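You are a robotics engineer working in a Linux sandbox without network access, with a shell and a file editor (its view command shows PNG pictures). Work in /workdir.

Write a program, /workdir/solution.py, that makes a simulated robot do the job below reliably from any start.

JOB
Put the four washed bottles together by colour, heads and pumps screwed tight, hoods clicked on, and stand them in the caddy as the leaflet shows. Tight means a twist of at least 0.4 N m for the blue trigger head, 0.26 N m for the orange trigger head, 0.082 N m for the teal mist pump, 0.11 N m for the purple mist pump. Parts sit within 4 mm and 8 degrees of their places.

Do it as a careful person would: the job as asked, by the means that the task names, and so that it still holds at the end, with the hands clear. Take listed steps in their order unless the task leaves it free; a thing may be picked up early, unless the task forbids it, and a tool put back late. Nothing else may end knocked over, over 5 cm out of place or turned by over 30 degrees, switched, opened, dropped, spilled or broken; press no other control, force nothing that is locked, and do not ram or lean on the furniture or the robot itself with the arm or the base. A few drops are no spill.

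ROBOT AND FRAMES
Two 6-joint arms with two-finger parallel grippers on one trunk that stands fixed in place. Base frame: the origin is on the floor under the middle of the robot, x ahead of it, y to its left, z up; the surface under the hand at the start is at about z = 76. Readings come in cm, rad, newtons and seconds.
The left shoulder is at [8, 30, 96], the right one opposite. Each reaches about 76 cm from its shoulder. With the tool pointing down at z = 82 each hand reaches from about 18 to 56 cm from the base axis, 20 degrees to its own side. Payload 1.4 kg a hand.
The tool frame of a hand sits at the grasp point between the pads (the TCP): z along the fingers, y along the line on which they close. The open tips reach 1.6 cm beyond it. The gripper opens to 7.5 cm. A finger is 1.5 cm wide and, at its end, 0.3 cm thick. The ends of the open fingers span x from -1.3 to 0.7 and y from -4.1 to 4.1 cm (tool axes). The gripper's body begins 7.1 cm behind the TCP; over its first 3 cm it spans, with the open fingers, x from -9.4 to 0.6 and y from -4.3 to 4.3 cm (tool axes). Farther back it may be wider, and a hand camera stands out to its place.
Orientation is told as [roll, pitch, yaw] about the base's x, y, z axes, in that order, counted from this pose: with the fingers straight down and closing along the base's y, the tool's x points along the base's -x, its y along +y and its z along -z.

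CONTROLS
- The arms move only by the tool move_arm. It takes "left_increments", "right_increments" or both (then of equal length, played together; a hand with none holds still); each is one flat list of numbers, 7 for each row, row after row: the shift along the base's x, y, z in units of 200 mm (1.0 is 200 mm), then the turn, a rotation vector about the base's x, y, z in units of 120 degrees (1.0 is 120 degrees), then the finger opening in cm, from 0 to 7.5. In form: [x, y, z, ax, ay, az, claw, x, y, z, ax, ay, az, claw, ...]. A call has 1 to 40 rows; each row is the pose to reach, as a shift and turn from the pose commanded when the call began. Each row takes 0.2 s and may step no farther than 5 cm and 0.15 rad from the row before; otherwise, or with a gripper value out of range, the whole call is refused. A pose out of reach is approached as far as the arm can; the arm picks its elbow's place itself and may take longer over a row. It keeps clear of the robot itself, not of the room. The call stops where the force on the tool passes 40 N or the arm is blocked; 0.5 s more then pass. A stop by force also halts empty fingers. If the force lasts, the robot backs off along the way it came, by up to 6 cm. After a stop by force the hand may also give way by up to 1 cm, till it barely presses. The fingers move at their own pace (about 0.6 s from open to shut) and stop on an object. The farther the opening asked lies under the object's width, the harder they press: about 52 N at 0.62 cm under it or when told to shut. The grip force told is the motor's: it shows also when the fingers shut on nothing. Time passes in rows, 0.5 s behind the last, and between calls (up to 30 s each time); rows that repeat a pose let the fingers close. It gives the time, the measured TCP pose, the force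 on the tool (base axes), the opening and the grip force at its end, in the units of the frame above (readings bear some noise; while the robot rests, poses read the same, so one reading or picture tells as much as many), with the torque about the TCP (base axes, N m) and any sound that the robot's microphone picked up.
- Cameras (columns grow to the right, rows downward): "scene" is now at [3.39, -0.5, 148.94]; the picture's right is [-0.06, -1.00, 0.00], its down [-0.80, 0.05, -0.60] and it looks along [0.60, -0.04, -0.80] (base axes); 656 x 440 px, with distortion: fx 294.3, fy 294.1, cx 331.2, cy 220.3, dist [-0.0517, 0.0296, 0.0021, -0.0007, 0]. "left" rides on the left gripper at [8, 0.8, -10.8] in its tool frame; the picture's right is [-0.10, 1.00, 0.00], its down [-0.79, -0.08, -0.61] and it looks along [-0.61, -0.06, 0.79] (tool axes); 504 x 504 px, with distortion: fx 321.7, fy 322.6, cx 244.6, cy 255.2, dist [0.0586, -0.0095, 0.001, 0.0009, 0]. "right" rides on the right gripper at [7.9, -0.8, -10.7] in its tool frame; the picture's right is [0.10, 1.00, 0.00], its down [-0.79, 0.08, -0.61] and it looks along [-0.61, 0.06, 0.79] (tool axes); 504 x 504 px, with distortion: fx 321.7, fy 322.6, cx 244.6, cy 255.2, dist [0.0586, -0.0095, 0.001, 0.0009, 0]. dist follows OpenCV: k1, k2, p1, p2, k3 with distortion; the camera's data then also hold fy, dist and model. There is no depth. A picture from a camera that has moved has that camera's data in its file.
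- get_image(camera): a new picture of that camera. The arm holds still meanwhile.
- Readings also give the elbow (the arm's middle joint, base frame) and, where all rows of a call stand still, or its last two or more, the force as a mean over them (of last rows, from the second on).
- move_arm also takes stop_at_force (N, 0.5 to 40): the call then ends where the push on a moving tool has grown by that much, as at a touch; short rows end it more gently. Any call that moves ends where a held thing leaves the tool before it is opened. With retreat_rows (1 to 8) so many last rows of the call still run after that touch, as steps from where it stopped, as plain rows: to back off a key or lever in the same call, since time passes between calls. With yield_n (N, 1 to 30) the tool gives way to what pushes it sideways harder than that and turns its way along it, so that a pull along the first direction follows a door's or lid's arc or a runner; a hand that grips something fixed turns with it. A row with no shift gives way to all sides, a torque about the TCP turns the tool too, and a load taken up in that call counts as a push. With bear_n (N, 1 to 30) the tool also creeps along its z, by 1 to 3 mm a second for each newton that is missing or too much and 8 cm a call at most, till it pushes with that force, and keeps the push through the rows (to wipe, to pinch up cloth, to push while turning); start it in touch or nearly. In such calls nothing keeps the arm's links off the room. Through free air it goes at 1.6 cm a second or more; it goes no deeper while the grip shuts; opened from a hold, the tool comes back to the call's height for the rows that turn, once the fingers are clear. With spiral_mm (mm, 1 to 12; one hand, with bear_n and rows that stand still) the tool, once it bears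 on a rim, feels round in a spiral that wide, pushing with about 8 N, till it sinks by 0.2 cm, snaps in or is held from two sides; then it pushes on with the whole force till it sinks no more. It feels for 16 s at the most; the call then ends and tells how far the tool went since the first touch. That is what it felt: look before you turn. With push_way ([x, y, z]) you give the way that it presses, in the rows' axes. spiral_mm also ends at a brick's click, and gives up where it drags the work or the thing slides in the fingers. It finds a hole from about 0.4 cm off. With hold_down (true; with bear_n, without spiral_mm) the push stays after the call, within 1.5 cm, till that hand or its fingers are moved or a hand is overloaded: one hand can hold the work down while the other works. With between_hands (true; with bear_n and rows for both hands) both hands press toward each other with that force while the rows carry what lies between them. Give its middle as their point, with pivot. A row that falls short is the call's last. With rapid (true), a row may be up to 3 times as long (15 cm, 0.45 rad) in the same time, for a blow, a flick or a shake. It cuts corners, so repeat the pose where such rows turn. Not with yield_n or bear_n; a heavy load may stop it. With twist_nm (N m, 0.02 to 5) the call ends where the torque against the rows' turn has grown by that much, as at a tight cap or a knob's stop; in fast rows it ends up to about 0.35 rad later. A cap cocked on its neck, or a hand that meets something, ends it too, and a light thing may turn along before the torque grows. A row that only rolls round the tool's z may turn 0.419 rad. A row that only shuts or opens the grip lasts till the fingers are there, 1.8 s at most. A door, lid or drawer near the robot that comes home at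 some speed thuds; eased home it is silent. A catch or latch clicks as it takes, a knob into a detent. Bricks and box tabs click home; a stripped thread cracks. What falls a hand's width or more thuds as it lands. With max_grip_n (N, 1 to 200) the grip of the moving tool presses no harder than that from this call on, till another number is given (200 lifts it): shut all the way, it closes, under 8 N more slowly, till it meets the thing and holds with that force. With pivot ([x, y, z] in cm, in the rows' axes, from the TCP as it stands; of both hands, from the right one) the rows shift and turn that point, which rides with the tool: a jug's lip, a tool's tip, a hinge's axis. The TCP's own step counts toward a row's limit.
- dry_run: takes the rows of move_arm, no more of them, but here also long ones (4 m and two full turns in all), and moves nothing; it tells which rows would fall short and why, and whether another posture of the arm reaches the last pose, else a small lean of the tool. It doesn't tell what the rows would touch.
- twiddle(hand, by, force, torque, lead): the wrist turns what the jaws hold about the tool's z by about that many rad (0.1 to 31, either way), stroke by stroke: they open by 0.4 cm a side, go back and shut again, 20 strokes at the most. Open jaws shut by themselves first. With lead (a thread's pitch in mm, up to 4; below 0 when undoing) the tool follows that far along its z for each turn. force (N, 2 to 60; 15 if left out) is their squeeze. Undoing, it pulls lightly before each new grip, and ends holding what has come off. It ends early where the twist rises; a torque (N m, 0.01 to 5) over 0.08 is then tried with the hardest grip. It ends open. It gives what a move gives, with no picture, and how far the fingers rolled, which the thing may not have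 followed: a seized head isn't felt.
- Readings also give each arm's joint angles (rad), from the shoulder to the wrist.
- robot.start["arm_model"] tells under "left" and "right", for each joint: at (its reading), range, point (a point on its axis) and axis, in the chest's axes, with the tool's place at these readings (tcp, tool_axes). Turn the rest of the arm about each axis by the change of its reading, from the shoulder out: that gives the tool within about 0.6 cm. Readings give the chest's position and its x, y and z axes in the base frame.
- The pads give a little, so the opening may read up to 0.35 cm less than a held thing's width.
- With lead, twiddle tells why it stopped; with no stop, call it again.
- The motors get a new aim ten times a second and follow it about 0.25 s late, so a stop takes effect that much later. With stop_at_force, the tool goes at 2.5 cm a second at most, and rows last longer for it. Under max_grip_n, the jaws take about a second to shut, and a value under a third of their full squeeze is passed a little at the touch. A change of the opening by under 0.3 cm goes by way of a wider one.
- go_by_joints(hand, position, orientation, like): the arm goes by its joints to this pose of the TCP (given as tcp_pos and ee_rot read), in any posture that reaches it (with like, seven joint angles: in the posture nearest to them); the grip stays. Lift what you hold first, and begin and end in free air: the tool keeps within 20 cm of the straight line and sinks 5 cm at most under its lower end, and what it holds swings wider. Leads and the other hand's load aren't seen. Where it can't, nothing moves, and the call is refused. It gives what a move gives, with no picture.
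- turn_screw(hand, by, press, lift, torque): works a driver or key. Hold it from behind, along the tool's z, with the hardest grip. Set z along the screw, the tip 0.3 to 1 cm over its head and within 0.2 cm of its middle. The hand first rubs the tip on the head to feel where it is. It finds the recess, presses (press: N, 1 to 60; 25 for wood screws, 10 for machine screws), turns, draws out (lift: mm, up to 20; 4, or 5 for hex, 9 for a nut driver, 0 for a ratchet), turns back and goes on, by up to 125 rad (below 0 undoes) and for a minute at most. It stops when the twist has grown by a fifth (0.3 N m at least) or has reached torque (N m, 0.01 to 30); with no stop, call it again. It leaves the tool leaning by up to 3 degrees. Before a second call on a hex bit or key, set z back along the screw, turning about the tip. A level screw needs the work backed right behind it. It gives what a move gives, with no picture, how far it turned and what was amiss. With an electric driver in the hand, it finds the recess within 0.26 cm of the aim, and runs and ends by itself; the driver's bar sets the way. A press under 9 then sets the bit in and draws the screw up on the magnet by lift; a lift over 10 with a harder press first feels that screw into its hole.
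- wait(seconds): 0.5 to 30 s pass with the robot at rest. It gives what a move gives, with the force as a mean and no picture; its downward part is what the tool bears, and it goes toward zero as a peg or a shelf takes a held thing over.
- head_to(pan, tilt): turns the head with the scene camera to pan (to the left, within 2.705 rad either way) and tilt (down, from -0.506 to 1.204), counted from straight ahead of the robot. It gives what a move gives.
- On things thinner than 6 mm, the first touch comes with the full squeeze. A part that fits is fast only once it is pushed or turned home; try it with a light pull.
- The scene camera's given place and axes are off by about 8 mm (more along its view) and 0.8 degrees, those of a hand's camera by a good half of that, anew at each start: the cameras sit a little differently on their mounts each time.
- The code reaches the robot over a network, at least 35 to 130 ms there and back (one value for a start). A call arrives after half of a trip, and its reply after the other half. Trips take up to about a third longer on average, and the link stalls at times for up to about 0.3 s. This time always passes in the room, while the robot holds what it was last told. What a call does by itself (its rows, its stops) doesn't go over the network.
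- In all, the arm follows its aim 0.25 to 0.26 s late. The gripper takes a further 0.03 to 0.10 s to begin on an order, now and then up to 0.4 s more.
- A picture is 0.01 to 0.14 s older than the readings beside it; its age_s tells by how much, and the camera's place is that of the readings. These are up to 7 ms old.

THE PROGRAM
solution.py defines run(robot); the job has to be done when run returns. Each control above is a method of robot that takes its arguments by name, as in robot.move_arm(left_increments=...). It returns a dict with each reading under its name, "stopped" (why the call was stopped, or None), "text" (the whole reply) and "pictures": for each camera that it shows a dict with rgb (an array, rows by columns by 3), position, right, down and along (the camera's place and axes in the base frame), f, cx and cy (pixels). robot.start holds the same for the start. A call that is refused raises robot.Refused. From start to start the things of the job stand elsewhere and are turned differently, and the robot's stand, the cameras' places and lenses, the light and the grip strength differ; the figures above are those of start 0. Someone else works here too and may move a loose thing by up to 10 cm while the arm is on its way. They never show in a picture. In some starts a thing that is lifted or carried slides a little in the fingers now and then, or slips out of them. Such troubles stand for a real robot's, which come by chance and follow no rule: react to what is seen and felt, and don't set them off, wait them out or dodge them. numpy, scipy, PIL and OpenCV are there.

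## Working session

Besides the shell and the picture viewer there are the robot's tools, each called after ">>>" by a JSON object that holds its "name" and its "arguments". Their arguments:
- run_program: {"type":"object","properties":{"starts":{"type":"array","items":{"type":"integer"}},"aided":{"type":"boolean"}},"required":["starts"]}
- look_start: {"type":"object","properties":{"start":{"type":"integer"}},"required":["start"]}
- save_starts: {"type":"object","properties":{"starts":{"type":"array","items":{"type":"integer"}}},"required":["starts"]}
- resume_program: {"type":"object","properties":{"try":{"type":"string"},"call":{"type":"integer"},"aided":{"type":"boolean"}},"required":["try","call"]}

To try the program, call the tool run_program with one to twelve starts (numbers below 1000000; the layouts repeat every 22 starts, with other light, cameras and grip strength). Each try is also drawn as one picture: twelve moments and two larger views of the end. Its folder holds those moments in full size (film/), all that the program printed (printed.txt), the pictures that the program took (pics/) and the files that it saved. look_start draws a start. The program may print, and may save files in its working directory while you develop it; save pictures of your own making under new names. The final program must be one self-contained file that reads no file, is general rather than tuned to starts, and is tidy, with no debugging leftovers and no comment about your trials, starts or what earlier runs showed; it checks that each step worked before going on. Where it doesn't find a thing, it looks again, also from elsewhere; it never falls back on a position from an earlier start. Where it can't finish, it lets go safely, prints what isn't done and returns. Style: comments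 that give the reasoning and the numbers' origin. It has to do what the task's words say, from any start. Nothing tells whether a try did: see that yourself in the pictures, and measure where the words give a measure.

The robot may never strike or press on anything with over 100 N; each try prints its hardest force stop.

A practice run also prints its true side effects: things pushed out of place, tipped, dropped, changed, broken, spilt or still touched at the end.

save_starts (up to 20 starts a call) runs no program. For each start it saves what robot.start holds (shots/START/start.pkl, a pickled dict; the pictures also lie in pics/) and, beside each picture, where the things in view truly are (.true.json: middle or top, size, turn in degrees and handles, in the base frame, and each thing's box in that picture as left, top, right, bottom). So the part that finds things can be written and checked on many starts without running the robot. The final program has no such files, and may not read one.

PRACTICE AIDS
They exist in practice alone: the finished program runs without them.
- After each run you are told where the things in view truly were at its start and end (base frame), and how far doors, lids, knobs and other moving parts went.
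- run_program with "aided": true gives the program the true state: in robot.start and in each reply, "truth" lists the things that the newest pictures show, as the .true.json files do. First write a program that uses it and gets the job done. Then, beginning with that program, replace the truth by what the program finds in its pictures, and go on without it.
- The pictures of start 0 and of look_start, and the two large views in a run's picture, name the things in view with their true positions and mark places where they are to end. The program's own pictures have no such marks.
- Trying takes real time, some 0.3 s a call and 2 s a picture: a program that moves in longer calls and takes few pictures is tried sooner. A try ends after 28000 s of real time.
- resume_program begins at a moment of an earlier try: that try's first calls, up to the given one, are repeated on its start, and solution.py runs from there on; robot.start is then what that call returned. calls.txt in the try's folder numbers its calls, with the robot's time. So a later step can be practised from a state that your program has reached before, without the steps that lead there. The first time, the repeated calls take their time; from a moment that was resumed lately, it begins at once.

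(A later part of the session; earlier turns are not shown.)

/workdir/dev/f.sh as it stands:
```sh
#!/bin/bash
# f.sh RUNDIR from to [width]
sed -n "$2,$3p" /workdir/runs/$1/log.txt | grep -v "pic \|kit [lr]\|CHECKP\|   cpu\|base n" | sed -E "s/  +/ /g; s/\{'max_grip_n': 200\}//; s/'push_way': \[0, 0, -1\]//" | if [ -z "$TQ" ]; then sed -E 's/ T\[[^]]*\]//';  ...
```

```bash
cd /workdir; bash dev/f.sh 032_start88 480 640 190
```

```text
 fit64 purple pump n122 sup0.96 d[-0.02 -0.04 -0.07] r[-0.3 -0.1 0. ] -> [ -8.72 -35.76 86.87] ax[-0. 0.02 1. ] TRUE err[-0.01 -0.09 -0.03] tilt1
 hanging, standing [np.float64(0.9482758620689655), np.float64(0.5138686131386864)]
 STEP tighten the purple pump
 #281 t494.6 l n1 p[25.77, 54.62, 107.82] F[-0.4, -0.1, -0.6] o7.48/0.1  
 #282 t502.9 r n38 p[44.46, -13.85, 100.95] F[-3.4, -1.6, -2.2] o2.29/52.3 
 #283 t505.5 r n10 p[44.88, -7.94, 97.21] F[2.2, 1.2, 2.2] o2.29/52.0 
 fit65 purple bottle n182 sup0.98 d[-0. -0.12 0.01] r[-0.6 -0.2 -0.3] -> [-2.67 -2.87 90.07] ax[-0.24 -0.53 0.81] TRUE err[ 0.05 -0.02 0.06] tilt36
 #285 t511.0 l n23 p[45.28, 1.62, 93.68] F[0.5, 0.6, 1.8] o7.48/0.0 
 fit66 purple bottle n119 sup0.86 d[-0.13 -0.08 0.05] r[-0.8 -0.1 -0.3] -> [-2.86 -3.07 89.99] ax[-0.25 -0.52 0.82] TRUE err[-0.14 -0.15 0.02] tilt36
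 #287 t512.9 l n4 p[45.16, -1.61, 93.05] F[-2.4, 1.6, 1.8] o7.48/0.1 
 #288 t514.0 l n2 p[45.49, -2.61, 92.93] F[-0.9, 1.5, 0.4] o7.48/0.0 
 #289 t515.7 l n3 p[45.84, -5.18, 92.67] F[-0.1, -0.1, -2.8] o7.48/0.0 {'stop_at_force': 20} 
 #290 t516.7 l n2 p[45.89, -5.01, 92.61] F[-3.1, 1.3, 0.3] o7.48/0.1 
 #291 t519.3 l n1 p[45.87, -5.0, 92.6] F[-0.2, -0.8, 0.6] o3.03/36.0 {'max_grip_n': np.float64(40.38613081166273)} 
 #292 t526.0 r n30 p[44.68, -7.65, 97.06] F[3.2, 0.1, 0.2] o2.29/52.0 {'twist_nm': 0.22} 
 twist 0.03 done 2.39
 #293 t527.0 l n1 p[45.85, -5.0, 92.72] F[1.8, -0.9, -0.7] o7.48/0.0  
 #294 t531.9 r n21 p[44.9, -7.98, 97.23] F[5.2, 2.3, 0.7] o2.29/51.6 
 #295 t532.9 r n2 p[44.92, -8.03, 97.02] F[2.5, 0.6, 0.3] o2.29/52.1 
 #296 t535.1 l n1 p[45.85, -5.0, 92.71] F[3.2, -1.3, 0.1] o3.08/35.1 {'max_grip_n': np.float64(40.38613081166273)} 
 #297 t543.3 r n30 p[44.53, -7.77, 96.83] F[2.0, 1.2, 0.1] o2.29/52.0 {'twist_nm': 0.22} ['stopped in row 30 (right hand): the torque grew by the amount asked; the commanded pose is now the 
 twist -0.00 done 2.30
 #298 t544.3 r n2 p[44.48, -7.82, 96.76] F[4.5, 2.0, 1.6] o2.29/51.9 
 twist 0.19 done 2.34
 #299 t545.5 l n1 p[45.64, -5.01, 92.48] F[0.6, 0.5, -0.2] o7.5/0.0  
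 #300 t550.4 r n21 p[44.87, -8.1, 96.86] F[4.4, 2.4, 1.0] o2.29/51.5 
 #301 t551.4 r n2 p[44.83, -8.02, 96.96] F[-2.7, -1.2, -1.8] o2.29/52.2 
 #302 t553.6 l n1 p[45.71, -5.03, 92.58] F[0.1, -0.1, 0.4] o3.04/34.9 {'max_grip_n': np.float64(40.38613081166273)} 
 #303 t554.7 r n30 p[44.61, -8.05, 96.92] F[2.0, 0.1, 1.6] o2.29/52.3 {'twist_nm': 0.22} ['stopped in row 3 (right hand): the torque grew by the amount asked; the commanded pose is now the m
 twist -0.02 done 0.04
 #304 t555.7 r n2 p[44.58, -8.06, 96.91] F[-2.9, -2.5, -2.6] o2.29/51.4 
 twist 0.29 done 0.08
 #305 t556.8 r n2 p[44.57, -8.16, 96.81] F[-5.8, -3.8, -2.2] o2.29/51.8 
 twist 0.62 done 0.12
 #306 t557.8 r n2 p[44.43, -8.09, 96.85] F[-2.3, -1.6, -1.3] o2.29/52.1 
 twist 0.55 done 0.17
 #307 t558.8 l n1 p[45.54, -5.0, 92.41] F[-0.9, 0.8, 0.5] o7.5/0.2  
 #308 t562.1 l n7 p[45.43, 1.57, 93.78] F[2.7, -1.0, -1.7] o7.5/0.1 {'stop_at_force': 25} 
 #309 t567.4 l n23 p[25.61, 54.67, 107.81] F[-1.0, -0.3, -1.4] o7.5/0.1 
 STEP put the purple hood on
 #310 t570.1 r n9 p[37.59, -15.92, 89.6] F[-1.7, -1.4, 0.0] o2.29/51.6 
 fit67 purple bottle n175 sup1.00 d[0.02 0.01 0.01] r[ 0.4 -0.5 0. ] -> [-12.12 -15.52 80.47] ax[-0.01 -0.01 1. ] TRUE err[-0.09 -0.05 0.2 ] tilt1
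 #312 t571.4 r n2 p[37.25, -16.09, 88.88] F[0.3, 0.2, 0.0] o2.29/52.2 
 #313 t572.4 r n2 p[37.26, -16.09, 88.68] F[-2.1, -1.7, -0.6] o2.29/51.9 
 #314 t574.0 r n3 p[37.33, -16.05, 86.3] F[-0.7, -1.0, 2.2] o2.29/52.1 {'stop_at_force': 20} 
 #315 t575.0 r n2 p[37.39, -16.07, 85.84] F[0.2, -0.6, 3.0] o2.29/52.2 {'stop_at_force': 20} 
 #316 t576.5 r n4 p[37.38, -16.09, 85.82] F[1.1, 0.3, 4.9] o2.29/52.0 {'bear_n': 3, } 
 #317 t577.5 r n1 p[37.36, -16.05, 85.79] F[-0.2, 0.4, 2.2] o3.79/0.0  
 #318 t579.1 r n5 p[37.32, -16.17, 90.06] F[0.9, 0.9, -2.3] o3.79/0.0 
 fit68 purple bottle n170 sup0.97 d[0.01 0.08 0.1 ] r[ 0. 0.2 -0. ] -> [-12.4 -15.7 76.7] ax[ 0. -0. 1.] TRUE err[ 0.01 -0. 0.13] tilt0
 PICK purple hood right hood m22.6 op+2.2 z2.1 | tilt1 az56 p[-16.2 -23.2 78.8] lw0.50 -> tilt0 az174 p[-12.4 -15.7 87.9] lw0.49
 #320 t588.6 r n24 p[33.26, -23.29, 92.37] F[1.6, 0.8, 0.4] o3.79/0.0 
 #321 t589.6 r n1 p[33.21, -23.27, 92.41] F[0.1, 0.7, 1.1] o4.39/0.0  
 fit69 purple hood n44 sup1.00 d[-0.03 -0.09 0.01] r[-0.2 -0.3 -0. ] -> [-16.19 -23.33 76.61] ax[-0.01 0. 1. ] TRUE err[ 0. -0.03 -0.03] tilt0
 #323 t591.4 r n4 p[33.13, -23.33, 83.03] F[0.6, -0.1, 1.1] o4.39/0.0 
 fit70 purple hood n69 sup0.98 d[-0. -0.01 -0.01] r[-0.5 -0.7 0. ] -> [-16.18 -23.34 76.59] ax[-0.01 0.01 1. ] TRUE err[ 0. -0.03 -0.04] tilt0
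 #325 t593.0 r n3 p[33.03, -23.4, 81.62] F[-0.7, -0.2, 2.0] o4.39/0.1 
 #326 t594.0 r n2 p[33.17, -23.31, 80.73] F[0.2, 0.1, 1.5] o4.39/0.1 
 #327 t595.7 r n4 p[33.17, -23.34, 78.25] F[-0.7, -0.2, 1.6] o4.39/0.1 {'stop_at_force': 20} 
 #328 t597.3 r n1 p[33.14, -23.37, 78.16] F[0.0, 0.6, -0.4] o2.02/51.9  
 #329 t599.1 r n4 p[33.18, -23.44, 81.03] F[0.1, 0.2, -1.0] o2.02/51.6 {'stop_at_force': 25} 
 fit71 purple hood n58 sup0.35 d[ 0.06 0.32 -0.1 ] r[ 2.8 -1.2 0. ] -> [-16.13 -23.02 79.26] ax[-0.03 -0.04 1. ] TRUE err[ 0.13 0.03 -1.98] tilt5
 fit72 purple hood n61 sup0.44 d[-0.04 0.35 -0.41] r[10.2 0.4 0.1] -> [-16.26 -22.84 78.96] ax[-0.01 -0.17 0.99] TRUE err[ 0.04 0.06 -2.29] tilt5
 fit73 purple hood n56 sup1.00 d[-0.02 -0.16 1.58] r[1.1 0.2 0. ] -> [-16.24 -23.54 80.93] ax[-0.01 -0.01 1. ] TRUE err[ 0.05 -0.45 -0.3 ] tilt5
 #331 t602.4 r n9 p[37.08, -15.79, 89.48] F[-0.3, -0.7, 1.3] o2.02/51.8 
 fit74 purple hood n53 sup0.98 d[-0.02 0.04 0.06] r[-0.3 0. -0. ] -> [-12.4 -15.68 89.38] ax[-0. 0. 1.] TRUE err[ 0.1 -0.27 -0.25] tilt5
 fit75 purple bottle n160 sup0.94 d[-0.03 -0.06 0.09] r[0.1 0.1 0. ] -> [-12.42 -15.76 76.69] ax[ 0. -0. 1.] TRUE err[-0.01 -0.06 0.12] tilt0
 #333 t603.8 r n2 p[37.04, -15.81, 88.41] F[0.2, 0.2, 1.3] o2.02/52.4 
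 #334 t605.2 r n3 p[36.97, -15.69, 87.06] F[2.9, 0.1, 10.1] o2.02/52.2 {'stop_at_force': 20} 
 #335 t606.2 r n2 p[36.96, -15.8, 86.97] F[2.0, 0.9, 13.4] o2.02/51.9 
 #336 t607.3 r n2 p[36.93, -15.7, 86.94] F[1.7, -1.0, 14.7] o2.02/51.0 
 #337 t608.3 r n2 p[36.9, -15.74, 86.92] F[2.6, -0.8, 16.0] o2.02/51.5 
 #338 t609.7 r n4 p[36.99, -15.8, 87.0] F[-2.0, -1.4, 8.7] o2.02/51.6 {'bear_n': 6, } 
 #339 t611.1 r n4 p[36.96, -15.78, 86.95] F[-0.3, -1.0, 11.9] o2.02/51.8 {'bear_n': 12, } 
 #340 t612.6 r n4 p[36.93, -15.73, 86.92] F[-0.3, -0.1, 16.0] o2.02/52.1 {'bear_n': 16, } 
 FAILED the purple hood does not go over its pump
 #341 t614.3 r n4 p[37.29, -16.37, 88.5] F[-0.3, 0.1, -1.7] o2.02/51.7 {'stop_at_force': 25} 
 STEP put the purple hood on
 #342 t615.6 r n2 p[37.07, -15.97, 89.23] F[4.1, 1.4, -0.2] o2.02/51.7 
 fit76 purple hood n57 sup0.99 d[-0. 0.02 0.02] r[ 0. 0.1 -0. ] -> [-12.43 -15.81 89.12] ax[0. 0.01 1. ] TRUE err[ 0.07 -0.2 -0.22] tilt5
 fit77 purple bottle n165 sup0.96 d[0.04 0.12 0.08] r[-0. 0. 0.] -> [-12.38 -15.65 76.68] ax[0. 0. 1.] TRUE err[-0.07 -0.05 0.11] tilt0
 #344 t617.0 r n2 p[37.17, -15.97, 88.62] F[-1.7, 0.0, 1.1] o2.02/51.4 
 #345 t618.0 r n2 p[37.18, -15.85, 88.49] F[-0.9, 0.2, 1.5] o2.02/51.9 
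 #346 t619.3 r n3 p[37.06, -15.74, 87.08] F[0.5, 0.0, 4.7] o2.02/51.4 {'stop_at_force': 20} 
 #347 t620.4 r n2 p[37.0, -15.75, 87.01] F[0.5, -0.7, 11.1] o2.02/51.8 
 #348 t621.4 r n2 p[37.02, -15.69, 86.98] F[-2.4, -2.1, 12.0] o2.02/52.1 
 #349 t622.4 r n2 p[37.01, -15.68, 86.93] F[-1.9, -1.7, 20.4] o2.02/51.9 
 #350 t623.8 r n4 p[37.04, -15.67, 87.02] F[0.4, -1.1, 9.9] o2.02/51.7 {'bear_n': 6, } 
 #351 t625.2 r n4 p[37.03, -15.66, 86.99] F[0.6, -0.6, 13.3] o2.02/51.9 {'bear_n': 12, } 
 #352 t626.7 r n4 p[37.01, -15.6, 86.96] F[0.1, -1.0, 16.1] o2.02/51.3 {'bear_n': 16, } 
 FAILED the purple hood does not go over its pump
 #353 t628.3 r n3 p[37.4, -16.41, 88.48] F[-3.3, -1.9, -1.3] o2.02/51.7 {'stop_at_force': 25} 
 #354 t631.6 r n6 p[37.51, -16.55, 94.37] F[2.0, 0.4, -0.7] o2.02/51.7 {'stop_at_force': 12} 
 #355 t639.2 r n35 p[38.0, -10.67, 94.41] F[1.9, 1.6, 1.3] o2.02/52.1 
 #356 t641.6 r n9 p[39.26, -5.61, 94.24] F[-0.9, -2.5, 0.2] o2.02/51.3 
 #357 t648.0 r n13 p[39.19, -5.33, 80.08] F[-3.0, -3.1, 0.3] o2.02/51.2 {'stop_at_force': 8} 
 #358 t649.0 r n1 p[39.2, -5.35, 80.07] F[-1.5, -0.7, -0.4] o4.02/0.0  
 #359 t655.3 r n13 p[39.16, -5.65, 94.15] F[-0.1, -0.7, -1.7] o4.02/0.0 {'stop_at_force': 20} 
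 #360 t660.7 r n24 p[31.98, -50.3, 105.75] F[1.5, -1.4, 1.5] o4.02/0.1 
 #361 t662.3 r n5 p[25.66, -54.78, 107.66] F[1.0, -0.6, 1.8] o4.02/0.1 
 #363 t668.5 r n25 p[42.44, -17.39, 100.23] F[0.0, -0.8, 0.3] o4.02/0.1 
 #364 t669.6 r n2 p[41.76, -14.34, 99.62] F[2.5, 1.8, 0.9] o4.02/0.1 
 purple hood search 2 [1.]
 END purple hood 1 0.8868682341262936 0.97341776
 END purple hood 1 0.8827240287970253 0.9956997
 STEP screw the blue head on
 PICK blue body right body m7.5 op+1.4 z5.2 | tilt49 az24 p[-8.1 21.5 82. ] lw0.36 -> tilt50 az46 p[-13. -34.8 81.8] lw0.61
 #366 t677.9 r n17 p[34.92, 18.1, 92.42] F[-0.4, 0.4, 0.4] o4.02/0.0 
 #367 t679.0 r n1 p[34.88, 18.13, 92.37] F[-0.6, -3.2, -1.4] o7.02/0.0  
 fit78 blue body n188 sup0.86 d[-0.1 -0.07 0.1 ] r[0. 0.1 0. ] -> [-7.66 21.65 76.7 ] ax[ 0. -0. 1.] TRUE err[-0.15 -0.05 0.18] tilt0
 #369 t680.6 r n4 p[38.87, 19.81, 85.07] F[-2.6, -5.4, 0.5] o7.02/0.1 
 fit79 blue body n205 sup0.98 d[ 0.11 0.01 -0.03] r[ 0.1 -0.3 -0. ] -> [-7.52 21.67 76.57] ax[-0. -0. 1.] TRUE err[-0.04 -0.04 0.04] tilt0
 #371 t681.9 r n2 p[39.62, 20.09, 84.01] F[1.0, 1.5, -0.5] o7.02/0.0 
 #372 t683.0 r n2 p[40.37, 20.37, 83.58] F[-2.3, -4.4, 0.0] o7.02/0.1 
 #373 t684.0 r n2 p[40.43, 20.59, 83.56] F[-2.1, -3.4, -0.3] o7.02/0.1 
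 #374 t685.0 r n2 p[40.41, 20.46, 83.36] F[1.1, 2.3, 0.1] o7.02/0.0 
 #375 t686.0 r n2 p[40.4, 20.47, 83.44] F[1.1, 3.1, 0.2] o7.02/0.0 
 #376 t687.7 r n4 p[42.03, 21.04, 81.77] F[-2.4, -3.1, 1.0] o7.02/0.0 {'stop_at_force': 20} 
 #377 t688.7 r n2 p[42.08, 21.25, 81.91] F[-1.7, -3.9, 0.8] o7.02/0.0 
 #378 t689.8 r n2 p[42.15, 21.26, 81.89] F[-1.5, -3.8, 0.1] o7.02/0.1 
 #379 t690.8 r n2 p[41.94, 21.05, 81.52] F[1.6, 4.7, 0.3] o7.02/0.1 
 #380 t691.8 r n2 p[41.99, 21.13, 81.76] F[-0.2, 0.6, -1.6] o7.02/0.0 
 #381 t693.4 r n1 p[41.92, 21.24, 81.9] F[-0.7, -2.3, -0.6] o5.46/52.0  
 #382 t695.2 r n4 p[41.96, 21.14, 84.65] F[-0.1, 0.7, -1.9] o5.46/51.9 {'stop_at_force': 25} 
```

```bash
cd /workdir; cat src/g_sight.py
```

```text
# ---------------------------------------------------------------------------------------------
# Looking for things
# ---------------------------------------------------------------------------------------------

def in_the_way(cell, thing, grow=0.03):
    """What may hide a thing."""
    return [(s, T, grow) for s, T in FURNITURE + [(TRAY, TRAY_POSE)] + cell.loose(thing)]


def look_at(cell, arms, points, distance, earlier=(), without=(), beside=(), side=(0, 0, 0)):
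    """A picture of points from about that distance, by whichever of arms shows most of them from
    a side that the earlier views have not, or from the side given. None if no hand can get there.
    The other arm is parked first, unless it is at work; beside is then the room that it needs."""
    target, count, found = points.mean(0), 8000, []
    for arm in arms:
        blockers = FURNITURE + cell.loose(arm.held, *without) + cell.other(arm).shapes() * bool(beside)
        ways = at(spin(2, RNG.uniform(-np.pi, np.pi, count)) @ spin(1, RNG.uniform(0.6 if beside else 0.2, 1.3, count)), UP)
        far = distance * RNG.uniform(0.85, 1.4, count)
        # The camera aims below the target, which so stays above the fingers in the picture.
        cameras = (pose(target + far[:, None] * ways, swing(UP, -ways))
                   @ spin(2, RNG.uniform(-np.pi, np.pi, count)) @ spin(0, RNG.uniform(-0.45, -0.1, count)))
        postures = arm.posture(cameras @ inv(arm.mount))
        novelty = np.min([np.sin(angle(ways, v.pose[:3, 3] - target)) for v in earlier] + [np.full(count, 0.9)], 0)
        merits = (1.5 * novelty - 4 * abs(ways @ side - 0.65) - far / distance - 0.1 * norm(postures - arm.q, axis=1)
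                  + np.minimum(leeway(postures), 0.3))
        if arm.held:
            merits -= 0.1 * peril(at(cameras @ inv(arm.mount) @ arm.grip, arm.held.shape.centre))
        usable = (leeway(postures) > 0.12) & (above_bench(cameras @ inv(arm.mount), arm.opening) > 3 + TALLEST * cell.wary)
        chosen = np.flatnonzero(usable)
        chosen = chosen[np.argsort(-merits[chosen] - RNG.uniform(0, 0.7, len(chosen)))[:240 if beside else 80]]
        obstacles = standing_by(cell, arm) + list(beside)
        for i in chosen[clearance(arm, postures[chosen], arm.opening, obstacles, arm.load) > 1.7][:70] if len(chosen) else ():
            eye, tool, local = cameras[i, :3, 3], cameras[i] @ inv(arm.mount), carry(inv(cameras[i]), points)
            slope = local[:, :2] / local[:, 2:]
            seen = (abs(slope) < 0.7).all(1) & (slope[:, 1] < 0.35)
            for shape, T in blockers + fingers(tool, arm.opening) + ([(arm.held.shape, tool @ arm.grip)] if arm.held else []):
                seen &= shape.entry(T, eye, points - eye) > 1
            found.append((merits[i] + 3 * seen.mean(), arm, postures[i]))
    for _, arm, posture in sorted(found, key=lambda f: -f[0])[:3]:
        try:
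            if not beside:
                park(cell, cell.other(arm))
            travel(cell, arm, posture)
            view = cell.hand_view(arm)
            view.robot += [(arm.held.shape, inv(arm.mount) @ arm.grip, 0.3)] if arm.held else []
            return view
        except Blocked:
            continue


def area(xs, ys):
    return box(np.linspace(*xs, 7), np.linspace(*ys, 7), [MAT_TOP + 1.5])


# Directions spread evenly over the sphere, along a spiral that advances by the golden angle.
SIDES = at(spin(2, 2.39996 * np.arange(160)) @ spin(1, np.arccos(np.linspace(-0.994, 0.994, 160))), UP)


@lru_cache(None)
def looks(shape):
    """How a shape looks from each of SIDES: 56 points spread over what shows, whether each is
    white rather than coloured, and the area shown in cm2. A bottle's label counts as white."""
    middle, size = (shape.low + shape.high) / 2, norm(shape.high - shape.low) / 2
    grid, found = box(*[np.linspace(-size, size, 60)] * 2, [-300]), []
    for side in SIDES:
        eye, rays = middle + 300 * side, grid @ swing(UP, side).T
        entries = np.array([solid.entry(eye, rays, -0.04) for solid in shape.solids])
        hits = np.flatnonzero(entries.min(0) < np.inf)
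        i = hits[np.linspace(0, len(hits) - 1, 56).astype(int)]
        points, solids = eye + entries[:, i].min(0)[:, None] * rays[i], entries[:, i].argmin(0)
        white = np.array([solid.paint not in HUES for solid in shape.solids])[solids]
        if shape.handles[0][0] == 'body':
            white |= abs(points[:, 2] / shape.solids[1].high[2] - 0.37) < 0.25
        found.append((points, white, len(hits) * (2 * size / 59) ** 2))
    return [np.array(column) for column in zip(*found)]


class Evidence:
    """What each pixel of a view says for (up to 1) or against (down to -1) a part being there."""

    CELL = 3  # what lies behind a pixel is worked out for every third one

    def __init__(self, view, known):
        self.view, self.eye, self.maps = view, view.pose[:3, 3], {}
        v, u = np.mgrid[1:view.size[1]:self.CELL, 1:view.size[0]:self.CELL]
        self.rays, self.grid = view.rays(np.c_[u.ravel(), v.ravel()]), u.shape
        floor = (MAT_TOP - self.eye[2]) / np.minimum(self.rays[:, 2], -1e-3)
        points = self.eye + floor[:, None] * self.rays
        on_bench = within(points, (BENCH_X[0], BENCH_Y[0], 0), (BENCH_X[1], BENCH_Y[1], 99))
        plain = self.entry([(PUMP_RACK, HOME, 0.1), (HEAD_RACK, HOME, 0.1), (TRAY, TRAY_POSE, 0.1)])
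        # Caddy, leaflet and clutter bear the job's colours too, and so may what lies beyond the bench.
        busy = self.entry([(s, T, 0.3) for s, T in [(CADDY, HOME), (LEAFLET, HOME)] + CLUTTER])
        self.trust = self.full(np.where((busy > plain) | (busy > floor) & on_bench, 1, 0.4))
        self.depth = np.minimum(plain, busy + 0.5)
        self.leave_out([(s, view.pose @ T, grow + 0.1) for s, T, grow in view.robot] + [(s, T, 0.25) for s, T in known])
        # White shows where it is unlike the mat or the bench behind it.
        self.white = np.zeros_like(self.trust)
        for level in (MAT_TOP, BENCH_TOP):
            behind = self.full(on_bench & (ground(points) == level) & (self.depth == np.inf)) > 0
            if behind.sum() > 500:
                tints = view.tints[behind]
                nearer = norm(tints[:, :2] - np.median(tints[::7, :2], 0), axis=1) - norm(tints[:, :2], axis=1)
                self.white[behind] = np.minimum(np.maximum(nearer / 0.15, -0.8), 0.8 * ramp(tints[:, 2], -0.3, 0.1))

    def entry(self, shapes):
        return np.min([s.entry(T, self.eye, self.rays, grow) for s, T, grow in shapes], 0)

    def leave_out(self, shapes):
        self.depth[self.entry(shapes) < np.inf] = 0
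        self.maps = {}

    def full(self, coarse):
        return cv2.resize(np.float32(coarse.reshape(self.grid)), tuple(self.view.size), interpolation=cv2.INTER_NEAREST)

    def map(self, colour):
        """For each pixel: the evidence for that colour, that for white, and how far one sees there."""
        if colour not in self.maps:
            own, coloured = self.view.paint(colour), np.max([self.view.paint(c) for c in HUES], 0)
            # Another paint may be another thing in front, or a gleam, so it speaks less against this one.
            against = (1 - own) * (1 - 0.7 * np.maximum(coloured, self.white))
            values = np.dstack([own * self.trust - 0.7 * against, 0.5 * self.white * (1 - coloured) - 0.3 * own])
            self.maps[colour] = np.dstack([cv2.GaussianBlur(values, (0, 0), 1), np.where(self.view.lit, self.full(self.depth), 0)])
        return self.maps[colour]

    def rays_through(self, colour, count):
        """Rows of the eye and a ray through a random pixel of that colour."""
        value, _, front = np.moveaxis(self.map(colour), -1, 0)
        pixels = np.argwhere((value > 0.5) & (front > 0))[:, ::-1]
        pixels = pixels[RNG.integers(len(pixels), size=count)] if len(pixels) > 3 else pixels[:0]
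        return np.c_[np.tile(self.eye, (len(pixels), 1)), self.view.rays(pixels)]

    def at(self, points, colour, white=False):
        """The evidence at points, and whether each is in sight."""
        uv, depth = self.view.project(points)
        values = lookup(self.map(colour), uv)
        seen = (depth < values[..., 2]) & (depth > 2) & (uv > 0).all(-1) & (uv < self.view.size).all(-1)
        return np.where(white, values[..., 1], values[..., 0]) * seen, seen

    def of(self, thing, T):
        """For a thing at poses T: the evidence summed over its picture, that at its coloured points
        alone, and the number of these that are in sight."""
        towards = at(inv(T), self.eye) - thing.shape.centre
        points, white, size = (table[np.argmax(towards @ SIDES.T, -1)] for table in looks(thing.shape))
        values, seen = self.at(carry(T, points), thing.colour, white)
        return np.array([values.sum(-1) * size / np.maximum(norm(towards, axis=-1), 12),
                         (values * ~white).sum(-1), (seen & ~white).sum(-1)])


def weigh(evidences, thing, T):
    return sum(e.of(thing, T) for e in evidences)


def laid(shape, guesses):
    """Poses from rows of x, y, yaw, tilt, roll and a height, or 0 for lying on mat or bench."""
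    x, y, yaw, tilt, roll, height = guesses.T
    T = pose(np.c_[x, y, 0 * x]) @ spin(2, yaw) @ spin(1, tilt) @ spin(2, roll)
    corners = carry(T, shape.corners[::3])
    T[:, 2, 3] = np.where(height > 0, height, (ground(corners) - corners[..., 2]).max(1))
    return T


def ways_to_rest(thing):
    """Each as the mean and spread of the tilt in degrees, the height (see laid; None for any), how
    many poses of that kind are tried on the edges, and a handicap for the rarer kinds."""
    leaning = (90, 50, None, 6, 0.04)
    return {'body': [(0, 0, 0, 2, 0), (0, 0, CADDY_FLOOR, 1, 0.03), (95, 7, 0, 4, 0), leaning],
            'hood': [(0, 0, 0, 2, 0), (90, 0, 0, 3, 0.02), (0, 0, MAT_TOP + HOOD_SEAT, 1, 0.02), leaning],
            'pump': [(0, 0, PUMP_RACK.high[2], 1, 0), (100, 8, 0, 4, 0), (0, 0, MAT_TOP + LOOSE['pump'], 1, 0.01), leaning],
            'head': [(0, 0, HEAD_RACK.high[2], 2, 0), (98, 9, 0, 8, 0), (180, 0, 0, 2, 0.03),
                     (0, 0, MAT_TOP + LOOSE['head'], 2, 0.01), leaning]}[thing.kinds[0]]


def first_guesses(thing, evidences, way):
    """Random poses of one kind, each covering a pixel of the thing's colour."""
    tilt, loose, height, wanted, _ = way
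    count = 60000 if height is None else 700 * wanted + 500
    eyes, rays = np.hsplit(np.vstack([e.rays_through(thing.colour, count // len(evidences)) for e in evidences]), 2)
    if height is None and len(rays):
        # With the height unknown, only spots count that have the colour in the other views too.
        spots = eyes + rays * (RNG.uniform(BENCH_TOP, 92, (len(rays), 1)) - eyes[:, 2:]) / rays[:, 2:]
        agreed = sum(e.at(spots, thing.colour)[0] for e in evidences) + RNG.uniform(0, 1.5, len(spots))
        spots = np.tile(spots[np.argsort(-agreed)[:1500]], (6, 1))
    points, white, _ = looks(thing.shape)
    n, own = len(spots if height is None and len(rays) else rays), points[~white]
    roll = RNG.choice([-90, 90], n) + RNG.normal(0, loose, n)  # a head lies on its side
    guesses = np.c_[np.zeros((n, 2)), RNG.uniform(-np.pi, np.pi, n), RNG.normal(tilt, loose, n) * DEG, roll * DEG,
                    np.full(n, 1 if height is None else height)]
    if n:
        T = laid(thing.shape, guesses)
        points = (T[:, :3, :3] @ own[RNG.integers(len(own), size=n), :, None])[..., 0] + T[:, :3, 3]
        if height is None:
            guesses[:, [0, 1, 5]] += spots - points
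        else:
            guesses[:, :2] = (eyes + rays * (points - eyes)[:, 2:] / rays[:, 2:] - points)[:, :2]
    return guesses


def candidates(thing, evidences, way, obstacles):
    """The likeliest poses of one kind by colour: the best first guesses, bettered by random steps."""
    shape, (tilt, loose, height, wanted, _) = thing.shape, way
    marks = np.array([[0, 0, 0], [3 * (not thing.round), 0, shape.high[2]]])

    def distinct(guesses, scores, count):
        best = np.argsort(-scores)[:1500]
        chosen, guesses, scores, places = [], guesses[best], scores[best], carry(laid(shape, guesses[best]), marks)
        while len(chosen) < count and scores.max() > 0:
            chosen.append(scores.argmax())
            scores[norm(places - places[chosen[-1]], axis=2).max(1) < 0.15 * shape.high[2] + 0.6] = 0
        return guesses[chosen]

    guesses = first_guesses(thing, evidences, way)
    if not len(guesses):
        return []
    scores = weigh(evidences, thing, laid(shape, guesses))[0]
    for size, kept in ((1.2, 40), (1, 24), (0.8, 14), (0.6, 8), (0.5, 6), (0.4, 4), (0.3, 4), (0.2, 4)):
        guesses = distinct(guesses, scores, kept * wanted)
        if not len(guesses):
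            return []
        steps = RNG.normal(size=(8 + 160 // kept, len(guesses), 6)) * size * [0.5, 0.5, 0.3, 0.2, 0.25, 0.6 * (height is None)]
        steps[0] = 0
        trials = guesses + steps
        trials[..., 3] = np.clip(trials[..., 3], (tilt - 2 * loose) * DEG, (tilt + 2 * loose) * DEG)
        scores = weigh(evidences, thing, laid(shape, trials.reshape(-1, 6)))[0].reshape(len(steps), -1)
        guesses, scores = trials[scores.argmax(0), np.arange(len(guesses))], scores.max(0)
    # What is raised or leans needs something to rest on, and nothing reaches deep into something else.
    points = carry(laid(shape, guesses), shape.skin(1.0))
    if height != 0:
        scores[gaps(points, obstacles, 2, False).min(1) > 1.2] = 0
    if not height:
        scores[gaps(points, FURNITURE, 2).min(1) < -1] = 0
    return laid(shape, distinct(guesses, scores, wanted))


def search(cell, thing, evidences):
    """Colours propose poses, and edges choose among them. Leaves the thing at the best pose and
    returns True if that is convincing, else at the most colourful one, or at None."""
    views, blockers, found = [e.view for e in evidences], in_the_way(cell, thing), []
    for way in ways_to_rest(thing):
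        for guess in candidates(thing, evidences, way, cell.scenery(thing)):
            thing.pose = guess
            for shift, turn in ((0.4, 9), (0.3, 6), (0.2, 3)):
                cover = spread(shift, turn) if way[1] else resting(thing, shift, turn)
                sight = unit(thing.middle - views[-1].pose[:3, 3])  # along it, one view tells least
                cover[:3, :3] += np.outer(sight, sight) * (3 * shift) ** 2 * (way[2] is None)
                fit = Fit(views, [(thing.shape, thing.pose)], thing.middle, without_spin(thing, cover), blockers, 3)
                thing.pose = fit.move @ thing.pose
                if fit.support < 0.7 - 0.03 * turn:
                    break
            score, agreed, seen = weigh(evidences, thing, thing.pose)
            enough = fit.count > 40 and seen > 12 and agreed > 0.2 * seen
            # A wrong pose matches one view more easily than several.
            single = sum(trace.share for trace in fit.traces) < 1
            found.append((fit.support * enough - way[4] - 0.06 * single, score, thing.pose))
        if found and max(f[0] for f in found) > 0.88:
            break
    # A right pose finds edges under 85 to 100 % of its outline, a wrong one under 75 % at most.
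    sure = [f for f in found if f[0] > 0.78]
    cell.note('text', thing, 'search', len(views), np.sort([f[0] for f in found])[::-1][:3])
    thing.pose = (max(sure, key=lambda f: f[0]) if sure else max(found, key=lambda f: f[1], default=[None] * 3))[2]
    return bool(sure)


def set_right_way_round(cell, hood, views):
    """A hood's outline is the same either way round. But the darkest part of its open end has about
    a fifth of the hood's full brightness, that of its closed end more than half."""
    height, votes = hood.shape.high[2], 0
    for view, way in itertools.product(views, (-1, 1)):
        facing = way * hood.pose[:3, 2] @ unit(view.pose[:3, 3] - hood.middle)
        end = carry(hood.pose, lathe([(radius, height * (0.5 + 0.52 * way)) for radius in (0.25, 0.5, 0.75)]))
        end = end[view.shows(end, in_the_way(cell, hood, 0.2))]
        if facing > 0.35 and len(end) > 40:
            dark, full = (np.percentile(lookup(view.rgb, view.project(points)[0]).max(1), share)
                          for points, share in ((end, 20), (carry(hood.pose, 0.9 * hood.shape.skin(0.4)), 85)))
            cell.note('text', 'END', hood, way, facing, dark / full)
            votes += way * facing * np.clip(dark / full - 0.5, -0.25, 0.25)
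    if votes < 0:
        hood.pose = hood.pose @ pose(height * UP) @ spin(0, np.pi)


# The left and right half of the work. Then, for when nothing hints at a thing: the racks, behind
# the caddy, the tray, and the bench's far left, its two ends and its front edge.
AREAS = [area(*spans) for spans in (((-19, 22), (-8, 48)), ((-19, 14), (-46, -8)), ((0, 14), (-38, -14)), ((4, 15), (-16, 16)),
                                    ((8, 34), (-70, -38)), ((12, 36), (6, 46)), ((-19, 10), (-72, -40)),
                                    ((-19, 14), (38, 60)), ((-19, -4), (-20, 20)))]


def overview(cell):
    """Views of everything, from above whatever may stand on the bench."""
    views, cell.wary = [cell.scene_view()], True
    for hand, points, distance in [('left', AREAS[0], 36)] * 2 + [('right', AREAS[1], 30)] * 2:
        views += filter(None, [look_at(cell, [cell.arms[hand]], points, distance, views)])
    cell.wary = False
    return views


def survey(cell, lost, views):
    """Finds the things in lost, first in the views given, then from as many further places as it
    takes. Those that stay unseen are left without a pose."""
    for thing in lost:
        thing.pose, thing.missing, thing.inspected, thing.stationed = None, True, False, False
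        thing.searches += 1
    lost, areas = sorted(lost, key=lambda t: -t.shape.high[2]), itertools.cycle(AREAS[2:])
    for count in range(16):
        # A thing may still be rolling or toppling, so a fresh view is not tied to old ones.
        evidences = [Evidence(view, cell.loose(*lost)) for view in views[-3 if count else 0:]]
        for recent in [evidences, evidences[-2:], evidences[-1:]][:min(count, 2) + 1]:
            # What is found is left out of the evidence, which may clear the way for another part of its colour.
            colours = set(CLOSURE)
            while colours:
                tried, colours = [t for t in lost if t.colour in colours], set()
                for thing in tried:
                    hint = thing.pose if recent is not evidences else None
                    if search(cell, thing, recent):
                        lost.remove(thing)
                        thing.missing, thing.searches = False, 0
                        if thing.kinds == ('hood',):
                            set_right_way_round(cell, thing, [e.view for e in recent])
                        colours.add(thing.colour)
                        for evidence in evidences:
                            evidence.leave_out([(thing.shape, thing.pose, 0.25)])
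                    elif hint is not None:
                        thing.pose = hint
        if not lost:
            return
        thing = lost[count // 3 % len(lost)]
        if thing.pose is not None and count % 4 < 3:
            points, distance = carry(thing.pose, thing.shape.skin(1.5)), 21
        else:
            points, distance = next(areas), 26
        views = views[-3:] + list(filter(None, [look_at(cell, cell.arms.values(), points, distance, views[-3:], lost)]))
    for thing in lost:
        thing.pose = None
```

```bash
cd /workdir; cat src/f_cell.py
```

```text
# ---------------------------------------------------------------------------------------------
# The robot and what is known of the things round it
# ---------------------------------------------------------------------------------------------

FULL_OPEN = 7.5
SHUT = 0.1  # empty fingers read 0.0, and 0.23 on a tube
PARKED = np.array([-0.9, -0.2, 1.7, 1.0, 1.57, 0.0])  # raised and swung aside, off the scene camera's view
# The plate that carries the arms, with the margin that the robot keeps from it, both shoulders
# and the camera mast, in the base frame.
PLATE = (17.4, 86.2)  # its front and its top
TRUNK = Shape([Solid(box((-12, PLATE[0]), (-45, 45), (70, PLATE[1])))]
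              + [Solid(lathe([(radius, 70), (radius, top)], centre, 10))
                 for centre, radius, top in (((6, 30), 7, 101), ((6, -30), 7, 101), ((-3, 0), 7, 160))])
# The finger racks fill the foot of a hand camera's picture from side to side.
FINGER_RACKS = Shape([Solid(box((-9, 1), (-12, 12), (-9, -6.3)))])


class Thing:
    """A loose part. A bottle's kinds grow as further parts go on it."""

    def __init__(self, colour, kind):
        self.colour, self.kinds = colour, (kind,)
        self.pose = None
        self.missing, self.inspected, self.stationed = True, False, False
        self.tight = self.clicked = False
        self.turned = 0.0  # how far its pump or head has been turned on it
        self.pushes = self.searches = self.jams = 0

    def __str__(self):
        return f"{self.colour} {'bottle' if len(self.kinds) > 1 else self.kinds[0]}"

    @property
    def shape(self):
        return model(self.colour, self.kinds, self.tight)

    @property
    def middle(self):
        return at(self.pose, self.shape.centre)

    @property
    def standing(self):
        return self.pose[2, 2] > 0.99

    @property
    def round(self):
        return self.shape.round


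class Arm(Calibration):
    def __init__(self, hand, base):
        super().__init__(hand, base)
        self.claw = FULL_OPEN  # the opening last asked for
        self.held = self.grip = None  # the thing in the fingers and its pose in the tool frame
        self.pick = None  # the grasp that the fingers are in or about to take
        self.snagged = False  # a thing has slid off its grasp, but is still caught in the fingers
        self.refuge = None  # while the hand is among things: a pose that it can go straight back to
        self.parked = False

    def read(self, reply):
        def value(name):
            return np.array(reply[f'{self.hand}_{name}'], float)
        self.reading = pose(value('tcp_pos'), Rotation.from_euler('xyz', value('ee_rot')).as_matrix()) @ TOOL_DOWN
        self.q = np.delete(value('joint angles'), 2)
        self.opening = float(value('opening'))
        self.force, self.torque = value('ft_force'), value('torque')
        self.moved_to(self.q)
        self.locate()

    def locate(self):
        self.pose = self.tool(self.q)
        if self.held:
            self.held.pose = self.pose @ self.grip

    @property
    def load(self):
        return (self.held.shape, self.grip) if self.held else None

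    def shapes(self, q=None, opening=None):
        """The arm as an obstacle."""
        joints, T = self.body(self.q if q is None else q)
        motor = joints[3] + np.outer([3.5, 9], self.motor_way(joints))
        links = [(joints[0], joints[1], 4.5), (joints[1], joints[2], 4), (joints[2], joints[3], 3.8), (*motor, 3.8)]
        found = [(rod(round(norm(b - a)), radius), pose(a, swing(UP, unit(b - a)))) for a, b, radius in links]
        return found + fingers(T, self.opening if opening is None else opening) + [(PALM, T), (CAMERA_BODY[self.hand], T)]

    def motor_way(self, joints):
        """The side bend's motor stands off the wrist point along that joint's axis."""
        across = unit(np.cross(joints[..., 1, :] - joints[..., 0, :], joints[..., 2, :] - joints[..., 1, :]))
        return np.cross(unit(joints[..., 3, :] - joints[..., 2, :]), across)


@lru_cache(None)
def rod(length, radius):
    return Shape([Solid(lathe([(radius, -1), (radius, length + 1)], sides=8))])


class Cell:
    """Moves the arms, takes pictures, and keeps the poses of arms and things in the kit frame."""

    def __init__(self, robot):
        self.robot = robot
        self.things = [Thing(colour, kind) for colour, closure in CLOSURE.items()
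                       for kind in ('body', closure, 'hood')[:3 if closure == 'pump' else 2]]
        self.mats = dict.fromkeys(('scene', *SIDE), np.float32([0.16, -0.29, 4.3]))  # each camera's last view of the mat
        self.wary = False  # something is lost, and may stand anywhere
        self.arms = {hand: Arm(hand, HOME) for hand in SIDE}
        self.read(robot.start)

    def read(self, reply):
        self.reply = reply
        for arm in self.arms.values():
            arm.read(reply)
        self.listen(reply)
        for arm in self.arms.values():
            if arm.held and arm.opening < max(SHUT, arm.pick.width - 0.6):
                thing, arm.held, arm.snagged = arm.held, None, arm.opening > SHUT
                thing.missing = True
                raise Failed(f'the {thing} slipped in the fingers')

    def listen(self, reply):
        """A hood snaps as it takes, and pops if it comes loose again."""
        misters = [t for t in self.things if 'pump' in t.kinds[1:] and t.pose is not None]
        for sound in re.findall('snap|pop', reply['text'].partition('heard:')[2]) if misters else ():
            nearest = min(misters, key=lambda t: min(norm(t.middle - arm.pose[:3, 3]) for arm in self.arms.values()))
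            nearest.clicked = sound == 'snap'

    def note(self, *what):  # DEV
        pass  # DEV

    def other(self, arm):
        return self.arms[OTHER[arm.hand]]

    def free_arms(self):
        return [arm for arm in self.arms.values() if not arm.held]

    def holder(self, thing):
        return next((arm for arm in self.arms.values() if arm.held is thing), None)

    def part(self, colour, kind):
        """That part, or None once it is on its bottle."""
        return next((t for t in self.things if (t.colour, t.kinds[0]) == (colour, kind)), None)

    @property
    def base(self):
        return self.arms['left'].base

    def loose(self, *without):
        return [(t.shape, t.pose) for t in self.things if t.pose is not None and t not in without]

    def scenery(self, *without):
        """The furniture and the things that are in no hand."""
        return FIXTURES + self.loose(*without, *(arm.held for arm in self.arms.values()))

    def move(self, arm, steps, **options):
        """One call of move_arm; each of the steps is a shift in cm and a turn in rad."""
        rows = np.c_[np.array(steps) / np.repeat([20, 120 * DEG], 3), np.full(len(steps), arm.claw)]
        try:
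            reply = self.robot.move_arm(**{f'{arm.hand}_increments': rows.ravel().tolist()}, **options)
        except self.robot.Refused as reason:
            raise Failed(f'the robot refused a move: {reason}')
        self.read(reply)

    def play(self, arm, postures, **options):
        """Runs through postures, one a row. Returns why the robot stopped, or None."""
        last, poses, arm.parked = arm.reading, forward(arm.hand, postures), False
        while len(poses):
            # A call ends before half a turn, where its rotation vectors would flip.
            steps = step_between(last, poses[:40], last[:3, 3])
            count = int(np.argmax(np.r_[norm(steps[:, 3:], axis=1) > 2.9, True]))
            self.move(arm, steps[:count], **options)
            if self.reply['stopped'] or 'out of reach' in self.reply['text']:
                return self.reply['stopped'] or 'out of reach'
            last, poses = poses[count - 1], poses[count:]

    def follow(self, arm, path, speed=1.0, **options):
        """Follows a dense path of postures. At speed 1 a row goes 3.5 cm or 0.12 rad, well inside
        the rows' limits; the first and last rows are shorter, so as not to fling what is held."""
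        path = np.vstack([arm.q, path])
        T = forward(arm.hand, path)
        turns = norm(rotvec(T[1:, :3, :3] @ np.swapaxes(T[:-1, :3, :3], 1, 2)), axis=1)
        effort = np.max([norm(np.diff(T[:, :3, 3], axis=0), axis=1) / 3.5, turns / 0.12,
                         abs(np.diff(path, axis=0)).max(1) / 0.16], 0)
        effort = np.r_[0, np.cumsum(effort + 1e-9)] / speed
        steps = np.r_[0.5, np.ones(max(0, int(np.ceil(effort[-1])) - 1)), 0.5]
        stops = np.cumsum(steps) / steps.sum() * effort[-1]
        return self.play(arm, np.transpose([np.interp(stops, effort, joint) for joint in path.T]), **options)

    def line(self, arm, T, speed=0.35, partly=False, **options):
        """Moves the tool straight to T or, if partly will do, as far as it reaches."""
        path = arm.posture(blend(arm.pose, T, np.linspace(0, 1, 25)[1:]))
        count = np.argmax(np.r_[leeway(path) < min(0, leeway(arm.q)) - 0.02, True])
        if count < len(path) and not partly:
            raise Failed(f'the {arm.hand} arm cannot go straight there')
        return self.follow(arm, path[:count], speed, **options) if count else None

    def settle(self, arm, T, tolerance=0.1, point=(0, 0, 0)):
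        """The soft joints stop short; rows count from the last command, so asking for the rest
        helps. A joint that breaks loose tends to overshoot, hence not all of the rest. What counts
        is the place of a point given in the tool frame. It does not insist against a force."""
        for part in (0.9, 0.7, 0.7, 0.7):
            pivot = at(arm.pose, point)
            error = step_between(arm.pose, T, pivot)
            if norm(error[:3]) < tolerance and norm(error[3:]) < 0.8 * DEG or norm(arm.force) > 15:
                break
            self.line(arm, nudged(arm.pose, part * error, pivot), partly=True)

    def jaws(self, arm, opening, force=200):
        arm.claw = float(np.clip(opening, 0, FULL_OPEN))
        self.move(arm, [[0] * 6], max_grip_n=force)

    def picture(self, camera):
        reply = self.robot.get_image(camera=camera)
        self.listen(reply)
        return reply['pictures'][camera]

    def hand_view(self, arm):
        """A picture from a hand. The furniture in it tells where that hand truly is."""
        view = View(self.picture(arm.hand), arm.pose @ arm.mount)
        tool = inv(arm.mount)
        view.robot = [(s, T, 0.12) for s, T in fingers(tool, arm.opening) + [(FINGER_RACKS, tool)]]
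        blockers = [(s, T, 0.2) for s, T in self.loose() + self.other(arm).shapes()]
        pivot = arm.pose[:3, 3]
        doubt = 1.5 * arm.doubt(arm.q, pivot)
        tries = 4 if np.trace(doubt[:3, :3]) > 0.3 else 1
        fit = max((Fit([view], LANDMARKS, pivot, doubt, blockers) for _ in range(tries)), key=lambda f: f.support)
        self.note('text', f'kit {arm.hand[0]} n{fit.count} sup{fit.support:.2f}', fit.step * [1, 1, 1, 57, 57, 57], 'doubt', np.sqrt(np.diag(doubt / 1.5)) * [1, 1, 1, 57, 57, 57])
        if fit.support > 0.6 and fit.count > 50:
            arm.learn(arm.q, inv(fit.move) @ arm.pose, fit.weight / 2, pivot)
            arm.locate()
        view.pose = arm.pose @ arm.mount
        self.dress(view, [self.other(arm)])
        self.mats[arm.hand] = view.find_mat([(s, T, 0.3) for s, T in FURNITURE + self.loose()], self.mats[arm.hand])
        return view

    def dress(self, view, arms):
        """Notes which parts of the robot stand in a view's way."""
        view.robot += [(s, inv(view.pose) @ T, 0.3) for arm in arms for s, T in arm.shapes()]

    def scene_view(self):
        picture = self.picture('scene')
        view = View(picture, self.base @ camera_pose(picture))
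        self.dress(view, self.arms.values())
        blockers = [(s, T, 0.2) for s, T in self.loose()]
        fit = max((Fit([view], LANDMARKS, view.pose[:3, 3], spread(0.8, 0.8), blockers) for _ in range(2)),
                  key=lambda f: f.support)
        if fit.support > 0.6:
            view.pose = inv(fit.move) @ view.pose
        self.mats['scene'] = view.find_mat([(s, T, 0.3) for s, T in FURNITURE + self.loose()], self.mats['scene'])
        return view

    def find_kit(self):
        """Finds the caddy and its surroundings anywhere in front of the robot, and so the robot's
        place in the kit frame. The bench is level, which leaves x, y and the turn."""
        picture = self.picture('scene')
        view = View(picture, camera_pose(picture))
        self.dress(view, self.arms.values())
        best = None
        for x, y in itertools.product((42, 49, 56), (-19, -12, -5, 2, 9)):
            kit = pose([x, y, 0])
            for cover in (spread([3, 3, 0.6], [0.6, 0.6, 2]), spread(0.6, 0.6)):
                fit = Fit([view], [(s, kit @ T) for s, T in LANDMARKS], at(kit, 78 * UP), cover)
                kit = fit.move @ kit
            if best is None or fit.support > best[0]:
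                best = fit.support, kit
        if best[0] < 0.7:
            return False
        camera = inv(best[1]) @ view.pose
        turn = spin(2, rotvec(best[1][:3, :3].T)[2])
        base = shifted(turn, (camera[:3, 3] - at(turn, view.pose[:3, 3])) * [1, 1, 0])
        self.arms = {hand: Arm(hand, base) for hand in SIDE}
        self.read(self.reply)
        return True

    def find_fingers(self, arm):
        """A hand camera sits up to a centimetre from its nominal place; the open fingers show how."""
        view = View(self.picture(arm.hand), MOUNT[arm.hand])
        roots = [(Shape([Solid(box((-9.4, 1.5), (-9, 9), (-9, -5)))]), HOME, 0)]
        fit = max((Fit([view], fingers(HOME, arm.opening), view.pose[:3, 3], spread(0.45, 0.4), roots, 3)
                   for _ in range(4)), key=lambda f: f.support)
        arm.mount = inv(fit.move) @ view.pose
        return fit.support > 0.85
```

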